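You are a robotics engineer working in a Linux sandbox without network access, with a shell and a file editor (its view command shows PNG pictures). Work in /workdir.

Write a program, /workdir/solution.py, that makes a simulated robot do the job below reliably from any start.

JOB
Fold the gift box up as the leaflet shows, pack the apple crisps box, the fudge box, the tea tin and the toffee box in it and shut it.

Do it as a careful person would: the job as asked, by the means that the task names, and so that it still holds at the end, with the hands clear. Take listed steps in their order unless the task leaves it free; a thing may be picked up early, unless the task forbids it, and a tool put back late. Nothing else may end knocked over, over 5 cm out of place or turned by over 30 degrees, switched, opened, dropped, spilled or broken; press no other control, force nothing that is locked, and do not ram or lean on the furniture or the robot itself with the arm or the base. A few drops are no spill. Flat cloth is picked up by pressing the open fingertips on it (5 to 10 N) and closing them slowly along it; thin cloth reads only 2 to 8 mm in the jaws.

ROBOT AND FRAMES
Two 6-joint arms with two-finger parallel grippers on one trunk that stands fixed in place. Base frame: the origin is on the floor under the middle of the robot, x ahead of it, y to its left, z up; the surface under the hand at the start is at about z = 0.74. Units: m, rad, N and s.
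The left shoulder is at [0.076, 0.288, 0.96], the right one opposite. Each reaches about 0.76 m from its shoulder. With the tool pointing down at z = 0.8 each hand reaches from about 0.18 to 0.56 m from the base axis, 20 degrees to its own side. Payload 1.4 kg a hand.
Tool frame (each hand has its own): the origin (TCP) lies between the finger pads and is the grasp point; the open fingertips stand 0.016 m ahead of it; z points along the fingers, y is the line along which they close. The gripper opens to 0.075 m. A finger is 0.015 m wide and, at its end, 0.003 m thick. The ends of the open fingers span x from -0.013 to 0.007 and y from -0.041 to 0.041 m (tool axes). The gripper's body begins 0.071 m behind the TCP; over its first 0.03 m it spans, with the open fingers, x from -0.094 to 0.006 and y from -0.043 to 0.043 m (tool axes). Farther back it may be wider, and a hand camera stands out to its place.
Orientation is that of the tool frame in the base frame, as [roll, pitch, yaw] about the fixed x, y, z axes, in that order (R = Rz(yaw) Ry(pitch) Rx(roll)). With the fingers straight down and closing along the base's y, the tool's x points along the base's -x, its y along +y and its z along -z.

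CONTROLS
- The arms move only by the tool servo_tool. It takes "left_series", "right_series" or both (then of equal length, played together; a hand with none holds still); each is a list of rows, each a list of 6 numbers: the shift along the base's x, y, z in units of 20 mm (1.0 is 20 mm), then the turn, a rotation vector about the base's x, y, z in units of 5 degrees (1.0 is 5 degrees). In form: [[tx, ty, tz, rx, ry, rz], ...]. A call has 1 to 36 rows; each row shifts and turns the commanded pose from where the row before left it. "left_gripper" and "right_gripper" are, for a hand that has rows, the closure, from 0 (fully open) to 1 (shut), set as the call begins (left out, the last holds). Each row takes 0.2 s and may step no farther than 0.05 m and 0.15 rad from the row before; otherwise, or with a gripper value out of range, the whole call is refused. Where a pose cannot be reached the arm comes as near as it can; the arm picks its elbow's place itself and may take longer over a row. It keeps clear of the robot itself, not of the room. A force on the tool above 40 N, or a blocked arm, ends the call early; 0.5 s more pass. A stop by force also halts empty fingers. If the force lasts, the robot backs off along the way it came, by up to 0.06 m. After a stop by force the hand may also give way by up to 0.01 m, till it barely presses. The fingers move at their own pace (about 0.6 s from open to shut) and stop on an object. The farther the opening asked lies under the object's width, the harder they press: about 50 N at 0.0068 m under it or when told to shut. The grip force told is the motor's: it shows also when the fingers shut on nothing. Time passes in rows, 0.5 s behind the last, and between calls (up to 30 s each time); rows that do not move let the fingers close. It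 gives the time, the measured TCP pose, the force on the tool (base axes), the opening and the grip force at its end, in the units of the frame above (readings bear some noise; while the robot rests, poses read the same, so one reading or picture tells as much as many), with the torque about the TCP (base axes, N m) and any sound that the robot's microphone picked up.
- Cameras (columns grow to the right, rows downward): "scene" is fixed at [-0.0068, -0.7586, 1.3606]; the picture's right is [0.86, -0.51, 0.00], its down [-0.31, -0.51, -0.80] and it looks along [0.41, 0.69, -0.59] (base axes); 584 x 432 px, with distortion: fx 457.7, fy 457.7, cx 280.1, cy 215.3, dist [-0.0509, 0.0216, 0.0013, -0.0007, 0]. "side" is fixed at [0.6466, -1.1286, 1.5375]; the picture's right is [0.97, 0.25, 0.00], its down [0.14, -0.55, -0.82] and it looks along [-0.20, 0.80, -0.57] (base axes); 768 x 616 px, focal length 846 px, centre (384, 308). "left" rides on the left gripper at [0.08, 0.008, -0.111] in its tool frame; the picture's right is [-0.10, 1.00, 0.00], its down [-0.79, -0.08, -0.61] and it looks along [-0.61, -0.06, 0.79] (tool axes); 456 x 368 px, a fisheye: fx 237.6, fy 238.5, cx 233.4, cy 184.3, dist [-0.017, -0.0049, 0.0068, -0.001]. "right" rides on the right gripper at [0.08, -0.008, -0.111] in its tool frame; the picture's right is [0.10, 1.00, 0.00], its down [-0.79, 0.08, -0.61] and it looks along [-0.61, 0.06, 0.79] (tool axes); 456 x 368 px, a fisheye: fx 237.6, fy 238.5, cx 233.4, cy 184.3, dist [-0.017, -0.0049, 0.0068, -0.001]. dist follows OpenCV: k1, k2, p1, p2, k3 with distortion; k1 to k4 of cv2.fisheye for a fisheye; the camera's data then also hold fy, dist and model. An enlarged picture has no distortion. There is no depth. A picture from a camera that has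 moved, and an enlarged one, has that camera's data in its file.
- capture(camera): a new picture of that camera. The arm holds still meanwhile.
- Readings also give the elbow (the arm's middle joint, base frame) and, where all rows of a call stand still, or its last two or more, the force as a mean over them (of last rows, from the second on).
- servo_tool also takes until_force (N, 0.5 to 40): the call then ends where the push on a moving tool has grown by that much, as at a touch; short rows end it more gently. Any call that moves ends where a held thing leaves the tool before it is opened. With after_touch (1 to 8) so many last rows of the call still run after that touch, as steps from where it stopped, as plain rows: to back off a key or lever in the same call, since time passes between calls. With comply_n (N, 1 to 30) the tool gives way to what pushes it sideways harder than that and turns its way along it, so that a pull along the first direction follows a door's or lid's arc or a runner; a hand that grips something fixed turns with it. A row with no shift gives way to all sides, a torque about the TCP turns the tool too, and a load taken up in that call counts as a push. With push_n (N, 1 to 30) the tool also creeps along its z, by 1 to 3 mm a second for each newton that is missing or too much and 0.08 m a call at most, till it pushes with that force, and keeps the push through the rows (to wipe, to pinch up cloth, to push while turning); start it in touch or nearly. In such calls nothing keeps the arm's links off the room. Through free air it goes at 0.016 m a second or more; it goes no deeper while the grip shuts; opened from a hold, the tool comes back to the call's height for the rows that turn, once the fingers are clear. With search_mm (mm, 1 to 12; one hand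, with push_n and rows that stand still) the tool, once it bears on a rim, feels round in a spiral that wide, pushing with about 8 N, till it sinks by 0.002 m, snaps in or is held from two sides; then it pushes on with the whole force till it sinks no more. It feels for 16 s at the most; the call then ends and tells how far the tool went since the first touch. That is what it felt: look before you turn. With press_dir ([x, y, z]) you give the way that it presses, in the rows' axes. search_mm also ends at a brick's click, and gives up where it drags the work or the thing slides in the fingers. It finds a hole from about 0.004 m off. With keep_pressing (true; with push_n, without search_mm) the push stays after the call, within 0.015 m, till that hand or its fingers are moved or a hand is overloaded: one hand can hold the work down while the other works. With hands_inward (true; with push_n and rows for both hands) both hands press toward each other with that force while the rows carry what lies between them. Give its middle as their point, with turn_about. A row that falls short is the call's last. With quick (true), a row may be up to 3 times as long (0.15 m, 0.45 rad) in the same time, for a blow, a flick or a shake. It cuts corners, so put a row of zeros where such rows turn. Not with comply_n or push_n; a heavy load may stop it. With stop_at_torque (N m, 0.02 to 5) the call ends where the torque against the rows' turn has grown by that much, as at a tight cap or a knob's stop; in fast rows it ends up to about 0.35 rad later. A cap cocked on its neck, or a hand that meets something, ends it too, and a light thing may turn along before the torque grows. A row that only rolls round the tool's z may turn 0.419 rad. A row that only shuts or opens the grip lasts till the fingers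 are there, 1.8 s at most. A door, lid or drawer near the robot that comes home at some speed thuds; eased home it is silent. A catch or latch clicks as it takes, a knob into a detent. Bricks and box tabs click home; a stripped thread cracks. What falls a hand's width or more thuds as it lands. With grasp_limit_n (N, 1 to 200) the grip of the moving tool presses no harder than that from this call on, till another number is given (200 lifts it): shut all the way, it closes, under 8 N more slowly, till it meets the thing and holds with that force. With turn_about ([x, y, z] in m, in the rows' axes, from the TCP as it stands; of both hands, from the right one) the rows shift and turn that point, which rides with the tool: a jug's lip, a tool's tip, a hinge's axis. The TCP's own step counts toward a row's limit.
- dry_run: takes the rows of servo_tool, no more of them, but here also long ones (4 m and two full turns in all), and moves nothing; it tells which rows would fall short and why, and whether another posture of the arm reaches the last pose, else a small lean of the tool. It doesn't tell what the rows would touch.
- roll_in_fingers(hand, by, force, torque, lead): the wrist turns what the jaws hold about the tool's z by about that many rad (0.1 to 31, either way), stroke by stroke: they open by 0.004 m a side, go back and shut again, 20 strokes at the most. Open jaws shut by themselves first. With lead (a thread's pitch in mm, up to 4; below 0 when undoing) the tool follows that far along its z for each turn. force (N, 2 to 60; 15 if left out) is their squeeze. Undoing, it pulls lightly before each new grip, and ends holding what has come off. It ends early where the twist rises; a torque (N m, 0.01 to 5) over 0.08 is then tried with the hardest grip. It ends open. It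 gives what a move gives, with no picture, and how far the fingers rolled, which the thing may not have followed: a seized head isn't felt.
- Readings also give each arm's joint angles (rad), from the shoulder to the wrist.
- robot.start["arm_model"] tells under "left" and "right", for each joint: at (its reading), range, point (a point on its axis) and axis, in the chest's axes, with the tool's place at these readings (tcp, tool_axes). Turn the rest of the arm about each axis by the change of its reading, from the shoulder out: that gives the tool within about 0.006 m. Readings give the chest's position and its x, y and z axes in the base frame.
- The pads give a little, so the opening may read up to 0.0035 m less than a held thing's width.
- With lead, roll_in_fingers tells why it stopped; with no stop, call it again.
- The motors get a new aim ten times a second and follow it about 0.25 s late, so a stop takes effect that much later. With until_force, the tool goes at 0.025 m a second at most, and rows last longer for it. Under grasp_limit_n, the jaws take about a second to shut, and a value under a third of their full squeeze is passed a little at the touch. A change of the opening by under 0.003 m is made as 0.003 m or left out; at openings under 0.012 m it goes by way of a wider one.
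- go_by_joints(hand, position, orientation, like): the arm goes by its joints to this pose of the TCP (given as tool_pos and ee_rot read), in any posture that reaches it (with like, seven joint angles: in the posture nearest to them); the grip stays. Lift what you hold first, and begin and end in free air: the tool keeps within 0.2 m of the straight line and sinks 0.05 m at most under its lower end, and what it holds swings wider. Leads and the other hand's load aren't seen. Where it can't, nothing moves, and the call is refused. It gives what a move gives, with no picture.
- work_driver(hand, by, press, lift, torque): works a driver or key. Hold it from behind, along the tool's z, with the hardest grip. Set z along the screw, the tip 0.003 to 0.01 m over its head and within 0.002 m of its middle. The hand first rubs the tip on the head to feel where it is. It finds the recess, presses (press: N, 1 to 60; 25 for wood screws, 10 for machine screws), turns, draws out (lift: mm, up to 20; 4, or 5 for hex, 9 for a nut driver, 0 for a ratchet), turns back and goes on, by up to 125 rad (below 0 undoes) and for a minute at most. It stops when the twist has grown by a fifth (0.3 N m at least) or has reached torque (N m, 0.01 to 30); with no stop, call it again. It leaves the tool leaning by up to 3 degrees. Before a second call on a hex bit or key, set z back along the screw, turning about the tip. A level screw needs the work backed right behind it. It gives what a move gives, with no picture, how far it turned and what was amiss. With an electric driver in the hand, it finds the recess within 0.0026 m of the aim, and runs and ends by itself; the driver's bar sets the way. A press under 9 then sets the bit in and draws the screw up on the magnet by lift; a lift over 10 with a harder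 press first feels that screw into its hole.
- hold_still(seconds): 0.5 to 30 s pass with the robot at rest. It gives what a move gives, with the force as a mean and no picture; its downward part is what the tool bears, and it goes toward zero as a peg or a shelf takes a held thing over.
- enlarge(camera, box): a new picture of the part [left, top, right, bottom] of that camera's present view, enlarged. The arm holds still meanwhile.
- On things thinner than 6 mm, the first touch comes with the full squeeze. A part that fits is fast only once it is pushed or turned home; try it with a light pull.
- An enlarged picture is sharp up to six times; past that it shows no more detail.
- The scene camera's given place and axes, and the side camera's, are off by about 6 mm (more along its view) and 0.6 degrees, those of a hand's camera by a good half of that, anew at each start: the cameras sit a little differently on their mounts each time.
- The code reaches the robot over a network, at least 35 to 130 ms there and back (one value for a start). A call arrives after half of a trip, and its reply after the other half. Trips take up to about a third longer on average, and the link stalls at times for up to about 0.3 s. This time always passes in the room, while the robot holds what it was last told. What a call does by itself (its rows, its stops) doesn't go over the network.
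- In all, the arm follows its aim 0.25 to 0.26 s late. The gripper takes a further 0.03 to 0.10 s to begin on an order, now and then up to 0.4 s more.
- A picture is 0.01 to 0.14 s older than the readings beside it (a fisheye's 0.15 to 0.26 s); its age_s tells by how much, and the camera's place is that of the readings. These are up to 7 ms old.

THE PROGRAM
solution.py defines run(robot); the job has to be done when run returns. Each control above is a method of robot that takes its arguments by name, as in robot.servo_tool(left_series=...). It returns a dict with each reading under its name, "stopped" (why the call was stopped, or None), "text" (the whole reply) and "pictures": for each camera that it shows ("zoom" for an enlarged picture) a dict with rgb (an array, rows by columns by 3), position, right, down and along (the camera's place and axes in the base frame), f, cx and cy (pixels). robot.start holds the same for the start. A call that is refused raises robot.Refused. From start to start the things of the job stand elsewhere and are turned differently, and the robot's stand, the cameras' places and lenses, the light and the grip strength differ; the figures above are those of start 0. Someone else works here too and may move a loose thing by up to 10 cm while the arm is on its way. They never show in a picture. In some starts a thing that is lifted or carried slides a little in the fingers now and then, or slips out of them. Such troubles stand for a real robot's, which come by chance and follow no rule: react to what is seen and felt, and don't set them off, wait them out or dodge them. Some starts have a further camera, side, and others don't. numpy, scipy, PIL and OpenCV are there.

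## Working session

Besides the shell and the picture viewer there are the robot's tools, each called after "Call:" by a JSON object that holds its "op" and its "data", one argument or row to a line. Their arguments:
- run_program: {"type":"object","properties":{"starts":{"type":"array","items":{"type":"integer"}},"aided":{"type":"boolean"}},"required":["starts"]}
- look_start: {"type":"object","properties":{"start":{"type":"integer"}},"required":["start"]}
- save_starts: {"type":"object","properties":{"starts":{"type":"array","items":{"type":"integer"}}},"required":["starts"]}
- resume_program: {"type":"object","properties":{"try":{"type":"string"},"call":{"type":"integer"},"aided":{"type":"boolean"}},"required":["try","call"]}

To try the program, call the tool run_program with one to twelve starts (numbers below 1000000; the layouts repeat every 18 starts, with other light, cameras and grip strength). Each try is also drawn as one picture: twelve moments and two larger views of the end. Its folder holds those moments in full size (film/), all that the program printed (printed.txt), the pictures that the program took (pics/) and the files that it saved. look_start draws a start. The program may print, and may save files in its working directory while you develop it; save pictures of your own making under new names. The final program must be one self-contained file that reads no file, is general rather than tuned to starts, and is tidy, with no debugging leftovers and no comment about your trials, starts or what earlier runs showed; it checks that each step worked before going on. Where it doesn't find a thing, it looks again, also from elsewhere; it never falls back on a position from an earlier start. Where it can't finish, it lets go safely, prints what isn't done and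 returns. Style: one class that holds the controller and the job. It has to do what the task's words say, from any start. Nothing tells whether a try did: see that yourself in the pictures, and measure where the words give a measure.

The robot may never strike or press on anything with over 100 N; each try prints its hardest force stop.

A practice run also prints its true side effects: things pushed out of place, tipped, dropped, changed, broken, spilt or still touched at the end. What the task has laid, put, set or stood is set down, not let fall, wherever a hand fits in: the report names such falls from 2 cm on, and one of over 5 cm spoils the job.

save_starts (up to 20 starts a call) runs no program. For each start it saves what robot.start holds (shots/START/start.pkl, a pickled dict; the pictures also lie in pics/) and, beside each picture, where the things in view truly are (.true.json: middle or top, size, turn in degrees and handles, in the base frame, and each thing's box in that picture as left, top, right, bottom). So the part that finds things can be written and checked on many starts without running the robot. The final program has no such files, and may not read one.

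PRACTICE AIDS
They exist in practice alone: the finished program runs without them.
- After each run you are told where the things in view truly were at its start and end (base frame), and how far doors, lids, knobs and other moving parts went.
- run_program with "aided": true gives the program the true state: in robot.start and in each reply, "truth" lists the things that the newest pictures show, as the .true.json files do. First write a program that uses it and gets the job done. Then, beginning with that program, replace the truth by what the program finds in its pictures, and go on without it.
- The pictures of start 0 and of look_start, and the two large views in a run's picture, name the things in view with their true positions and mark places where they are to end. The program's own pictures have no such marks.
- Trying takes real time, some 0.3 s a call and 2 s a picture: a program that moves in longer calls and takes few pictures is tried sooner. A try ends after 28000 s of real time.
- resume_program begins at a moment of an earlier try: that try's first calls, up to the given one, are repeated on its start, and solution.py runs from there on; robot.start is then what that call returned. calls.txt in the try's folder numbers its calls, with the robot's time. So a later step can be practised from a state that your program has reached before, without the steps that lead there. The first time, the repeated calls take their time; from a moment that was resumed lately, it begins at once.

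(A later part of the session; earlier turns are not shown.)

```bash
cd /workdir && cat dev/lib.py && wc -l dev/job.py
```

```text
import numpy as np, cv2, pickle
from scipy.spatial.transform import Rotation as Rot
np.set_printoptions(precision=4,suppress=True,linewidth=200)
UP=np.array([0,0,1.0]); rad=np.radians; deg=np.degrees
def unit(v):
    v=np.asarray(v,float); return v/np.linalg.norm(v)
def rot(axis,a): return Rot.from_rotvec(unit(axis)*a).as_matrix()
def rvec(R): return Rot.from_matrix(R).as_rotvec()
def orient(z,x):
    z=unit(z); x=unit(np.asarray(x,float)-z*np.dot(x,z)); return np.stack([x,np.cross(z,x),z],1)
def down(yaw): return orient(-UP,[-np.cos(yaw),-np.sin(yaw),0])
def wrap(a): return (a+np.pi)%(2*np.pi)-np.pi
LO=np.array([-2.58,-1.535,0.0,-1.294,-1.535,-2.059]); HI=np.array([2.58,2.059,2.81,1.776,1.535,2.059])
class Arm:
    """closed-form model in own angles: heading, shoulder (from vertical), elbow bend, wrist pitch, wrist yaw, roll"""
    L1,L2,L3=0.264,0.2523,0.074
    W=np.array([-0.0444,0,-0.166])
    def __init__(s,name):
        s.name=name; s.sg=1 if name=='left' else -1
        s.base=np.array([0.06,0.3*s.sg,0.96]); s.x=np.zeros(18); s.tamed=0
    K=np.array([80,80,80,10,10,10.])
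    def jac(s,q,at):
        pts,ax,p,R=s.frames(q); c=p+R@at
        return np.array([np.r_[np.cross(a,c-b),a] for a,b in zip(ax,pts)]).T
    def loaded(s,pose,F,at):
        q=s.ik(*pose)[0]; return s.fk(q+s.jac(q,at)[:3].T@F/s.K)
    def true(s,p,R):
        p,R=s.fk(s.ik(p,R)[0]+s.x[:6]); B=Rot.from_rotvec(s.x[9:12]).as_matrix()
        return s.base+B@(p-s.base)+s.x[6:9],B@R
    def read(s,p,R):
        B=Rot.from_rotvec(s.x[9:12]).as_matrix()
        q,m=s.ik(s.base+B.T@(p-s.x[6:9]-s.base),B.T@R)
        return s.fk(q-s.x[:6])
    def frames(s,q):
        Rh=rot(UP,q[0]); Y=[0,1,0]
        p2=s.base+Rh[:,0]*0.02
        p3=p2+Rh@rot(Y,q[1])@UP*s.L1
        p4=p3+Rh@rot(Y,q[1]+q[2])@UP*s.L2
        R4=Rh@rot(Y,q[1]+q[2]+q[3]); w=p4+R4[:,2]*s.L3
        R5=R4@rot([1,0,0],q[4]); R=R5@rot(UP,q[5])
        return [s.base,p2,p3,p4,w,w],[UP,Rh[:,1],Rh[:,1],Rh[:,1],R4[:,0],R5[:,2]],w-R@s.W,R
    def fk(s,q): return s.frames(q)[2:]
    def ik(s,p,R):
        w=p+R@s.W-s.base; h=np.arctan2(w[1],w[0]); Q=rot(UP,-h)@R; z=Q[:,2]
        q5=-np.arcsin(np.clip(z[1],-1,1)); t=np.arctan2(z[0],z[2])%(2*np.pi)
        M=(rot([0,1,0],t)@rot([1,0,0],q5)).T@Q; q6=np.arctan2(M[1,0],M[0,0])
        a=np.hypot(w[0],w[1])-0.02-s.L3*np.sin(t); b=w[2]-s.L3*np.cos(t); d=np.hypot(a,b)
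        c=(d*d-s.L1**2-s.L2**2)/(2*s.L1*s.L2); q3=np.arccos(np.clip(c,-1,1))
        q2=np.arctan2(a,b)-np.arctan2(s.L2*np.sin(q3),s.L1+s.L2*np.cos(q3))
        q=np.array([h,q2,q3,wrap(t-q2-q3),q5,q6])
        m=min(np.min(q-LO),np.min(HI-q),(s.L1+s.L2-d)*10)
        s.room=np.r_[q-LO,HI-q,(s.L1+s.L2-d)*10]
        return q,m
    HULL=np.array([[x,y,z] for x,ys,z in((.102,.026,-.1),(.102,.026,-.14),(-.095,.062,-.06),(.007,.062,-.06),(0,.04,.016)) for y in(-ys,ys)])
    def slack(s,p,R):
        B=Rot.from_rotvec(s.x[9:12]).as_matrix(); q=s.ik(s.base+B.T@(p-s.x[6:9]-s.base),B.T@R)[0]-s.x[:6]; far=s.room[-1]
        p,R=s.fk(q); c=p+s.HULL@R.T
        return np.r_[q-LO-0.04,HI-q-0.04,far-0.04,10*np.maximum(c[:,0]-0.195,c[:,2]-0.86)]
    def tame(s,p,R):
        tip=p+R[:,2]*0.016; R0=R
        for _ in range(90):
            g=s.slack(tip-R[:,2]*0.016,R); side=unit(np.cross(UP,tip-s.base))
            if min(g[2],g[9],g[12])<0: w=-side
            elif min(g[5],g[11])<0: w=R[:,2]*(1 if g[5]<0 else -1)
            elif g[13:].min()<0: w=np.array([0,1,0])
            elif min(g[3],g[8])<0: w=side
            else: break
            R=rot(w,0.012)@R
        s.tamed=max(s.tamed,deg(np.linalg.norm(rvec(R@R0.T))))
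        return tip-R[:,2]*0.016,R
class Base:
    def __init__(s,robot,cal={}):
        s.robot=robot; s.r=robot.start; s.arm={h:Arm(h) for h in('left','right')}
        for h in cal: s.arm[h].x=np.array(cal[h])
        s.cmd={h:s.meas(h) for h in s.arm}; s.T={}; s.log=[]; s.cams=dict(robot.start.get('pictures',{}))
    def meas(s,h): return s.arm[h].true(np.array(s.r[h+'_tool_pos'],float),Rot.from_euler('xyz',s.r[h+'_ee_rot']).as_matrix())
    def frame(s,x,y,yaw): s.o=np.array([x,y,0.74]); s.Q=rot(UP,yaw); s.yaw=yaw
    def pose(s,tip,R,at=(0,0,16)):
        R=s.Q@R; return s.o+s.Q@np.array(tip,float)/1000-R@np.array(at,float)/1000,R
    def push(s,h,tip,R,F,at=(0,0,16)): return s.arm[h].loaded(s.pose(tip,R,at),s.Q@np.array(F,float),np.array(at)/1000)
    def dump(s): pickle.dump(s.log,open('log.pkl','wb'))
    def tip(s,h,at=(0,0,16),cmd=False):
        p,R=s.cmd[h] if cmd else s.meas(h); return np.round(s.Q.T@(p+R@np.array(at,float)/1000-s.o)*1000,1)
    def tell(s,tag,h,at=(0,0,16)): print(tag,h[0],'cmd',s.tip(h,at,True),'is',s.tip(h,at),'F',np.round(s.Q.T@s.force(h),1))
    def see(s,tip,size=0.3,cam='side',parts=()):
        s.zoom(cam,s.o+s.Q@np.array(tip,float)/1000,size)
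        now={k:t['now'] for k,t in s.T.items() if 'now' in t and t['clock']==s.r['clock'] and abs(t['now'])>1}
        b=s.T['gift box']; print('   t',s.r['clock'],now,'box',b['centre'],b['yaw'],b['tilt'])
    def force(s,h): return np.array(s.r.get(h+'_mean force',s.r[h+'_wrist_force']))
    def play(s,paths,grip={},**kw):
        for h in paths:
            A=s.arm[h]; out=[s.cmd[h]]; A.tamed=0
            for b in paths[h]: out+=s.line(out[-1],A.tame(*b),0.045,0.14)
            paths[h]=out[1:]
            if A.tamed>8: print('tamed',h,s.r['clock'],round(A.tamed))
        n=max(len(v) for v in paths.values())
        paths={h:list(v)+[v[-1]]*(n-len(v)) for h,v in paths.items()}
        for i in range(0,n,36):
            a=dict(kw)
            for h,v in paths.items():
                p,R=s.arm[h].read(*s.cmd[h]); rows=[]
                for b in v[i:i+36]:
                    p1,R1=s.arm[h].read(*b)
                    rows.append([float(x) for x in np.r_[(p1-p)/0.02,deg(rvec(R1@R.T))/5]]); p,R=p1,R1
                a[h+'_series']=rows; s.cmd[h]=b
                if h in grip and i==0: a[h+'_gripper']=float(grip[h])
            s.r=s.robot.servo_tool(**a)
            s.log.append(dict(r={k:v for k,v in s.r.items() if k not in('text','pictures')},cmd={h:s.arm[h].read(*s.cmd[h]) for h in s.arm}))
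            odd=[l for l in s.r['text'].split('\n') if l and not l.startswith(('clock','left_','right_','chest','left joints','right joints'))]
            if odd: print('TEXT',s.r['clock'],odd)
            for h in paths:
                if h+' hand out of reach' in s.r['text']: s.cmd[h]=s.meas(h)
            if s.r['stopped']:
                print('STOP',s.r['clock'],s.r['stopped'])
                for h in paths: s.cmd[h]=s.meas(h)
                return False
        return True
    def line(s,a,b,step=0.02,turn=0.12):
        rv=rvec(b[1]@a[1].T); n=int(max(1,np.ceil(np.linalg.norm(b[0]-a[0])/step),np.ceil(np.linalg.norm(rv)/turn)))
        return [(a[0]+(b[0]-a[0])*k/n,Rot.from_rotvec(rv*k/n).as_matrix()@a[1]) for k in range(1,n+1)]
    def sweep(s,h,a,b,step=0.035):
        A=s.arm[h]; a=A.tame(*a); b=A.tame(*b); q0,_=A.ik(*a); q1,m=A.ik(*b)
        n=int(max(1,np.ceil(np.linalg.norm(b[0]-a[0])/step)))
        while True:
            out=[(a[0]+(b[0]-a[0])*k/n,A.fk(q0+(q1-q0)*k/n)[1]) for k in range(1,n)]+[b]
            if max(np.linalg.norm(rvec(y[1]@x[1].T)) for x,y in zip([a]+out,out))<0.14: return out
            n+=1
    def go(s,h,p,R=None,step=0.02,grip=None,**kw):
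        R=s.cmd[h][1] if R is None else R
        return s.play({h:s.line(s.cmd[h],(np.array(p,float),R),step)},{} if grip is None else {h:grip},**kw)
    def travel(s,h,p,R,grip=None):
        return s.play({h:s.sweep(h,s.cmd[h],(np.array(p,float),R))},{} if grip is None else {h:grip})
    def via(s,h,pts,step=0.01,grip=None,**kw):
        path=[]; a=s.cmd[h]
        for p in pts:
            b=p if isinstance(p,tuple) else (np.array(p,float),a[1])
            path+=s.line(a,b,step); a=b
        return s.play({h:path},{} if grip is None else {h:grip},**kw)
    def grip(s,h,g,n=4,**kw): return s.play({h:[s.cmd[h]]*n},{h:g},**kw)
    def note(s,r):
        s.r={**s.r,**r}
        for t in r.get('truth') or []: s.T[t['name'].replace('gift box ','')]=dict(t,clock=s.r['clock'])
    def snap(s,cam):
        s.note(s.robot.capture(camera=cam)); return s.r['pictures'][cam]
    def zoom(s,cam,P,size):
        if cam not in s.cams: s.cams[cam]=s.snap(cam)
        c=s.cams[cam]
        d=np.array(P)-c['position']; z=d@c['along']; H,W=c['rgb'].shape[:2]
        x=c['cx']+c['f']*(d@c['right'])/z; y=c['cy']+c['f']*(d@c['down'])/z; w=c['f']*size/z/2; hh=w*H/W
        s.note(s.robot.enlarge(camera=cam,box=[int(max(0,x-w)),int(max(0,y-hh)),int(min(W,x+w)),int(min(H,y+hh))])); return s.r['pictures']['zoom']
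    def park(s,h):
        return np.array([0.22,0.45*s.arm[h].sg,0.98]),down(0.6*s.arm[h].sg)
CAL0={'right':[*rad([-0.25,0.33,0.89,1.38,-0.94,1.51]),0.01116,-0.00166,-0.00012,*rad([-0.02,-0.61,-0.25])]+[0]*6,
'left':[*rad([0.56,0.14,0.31,-5.78,2.52,0.33]),-0.02405,0.00182,0.00172,*rad([0.2,-0.62,0.56])]+[0]*6}
def tool(body,lean_to=0,lean=0):
    """box-frame orientation: body side toward azimuth body; the tool's top leans by lean toward azimuth lean_to (deg)"""
    a=rad(lean_to); return rot([-np.sin(a),np.cos(a),0],rad(lean))@down(rad(body))
344 dev/job.py
```

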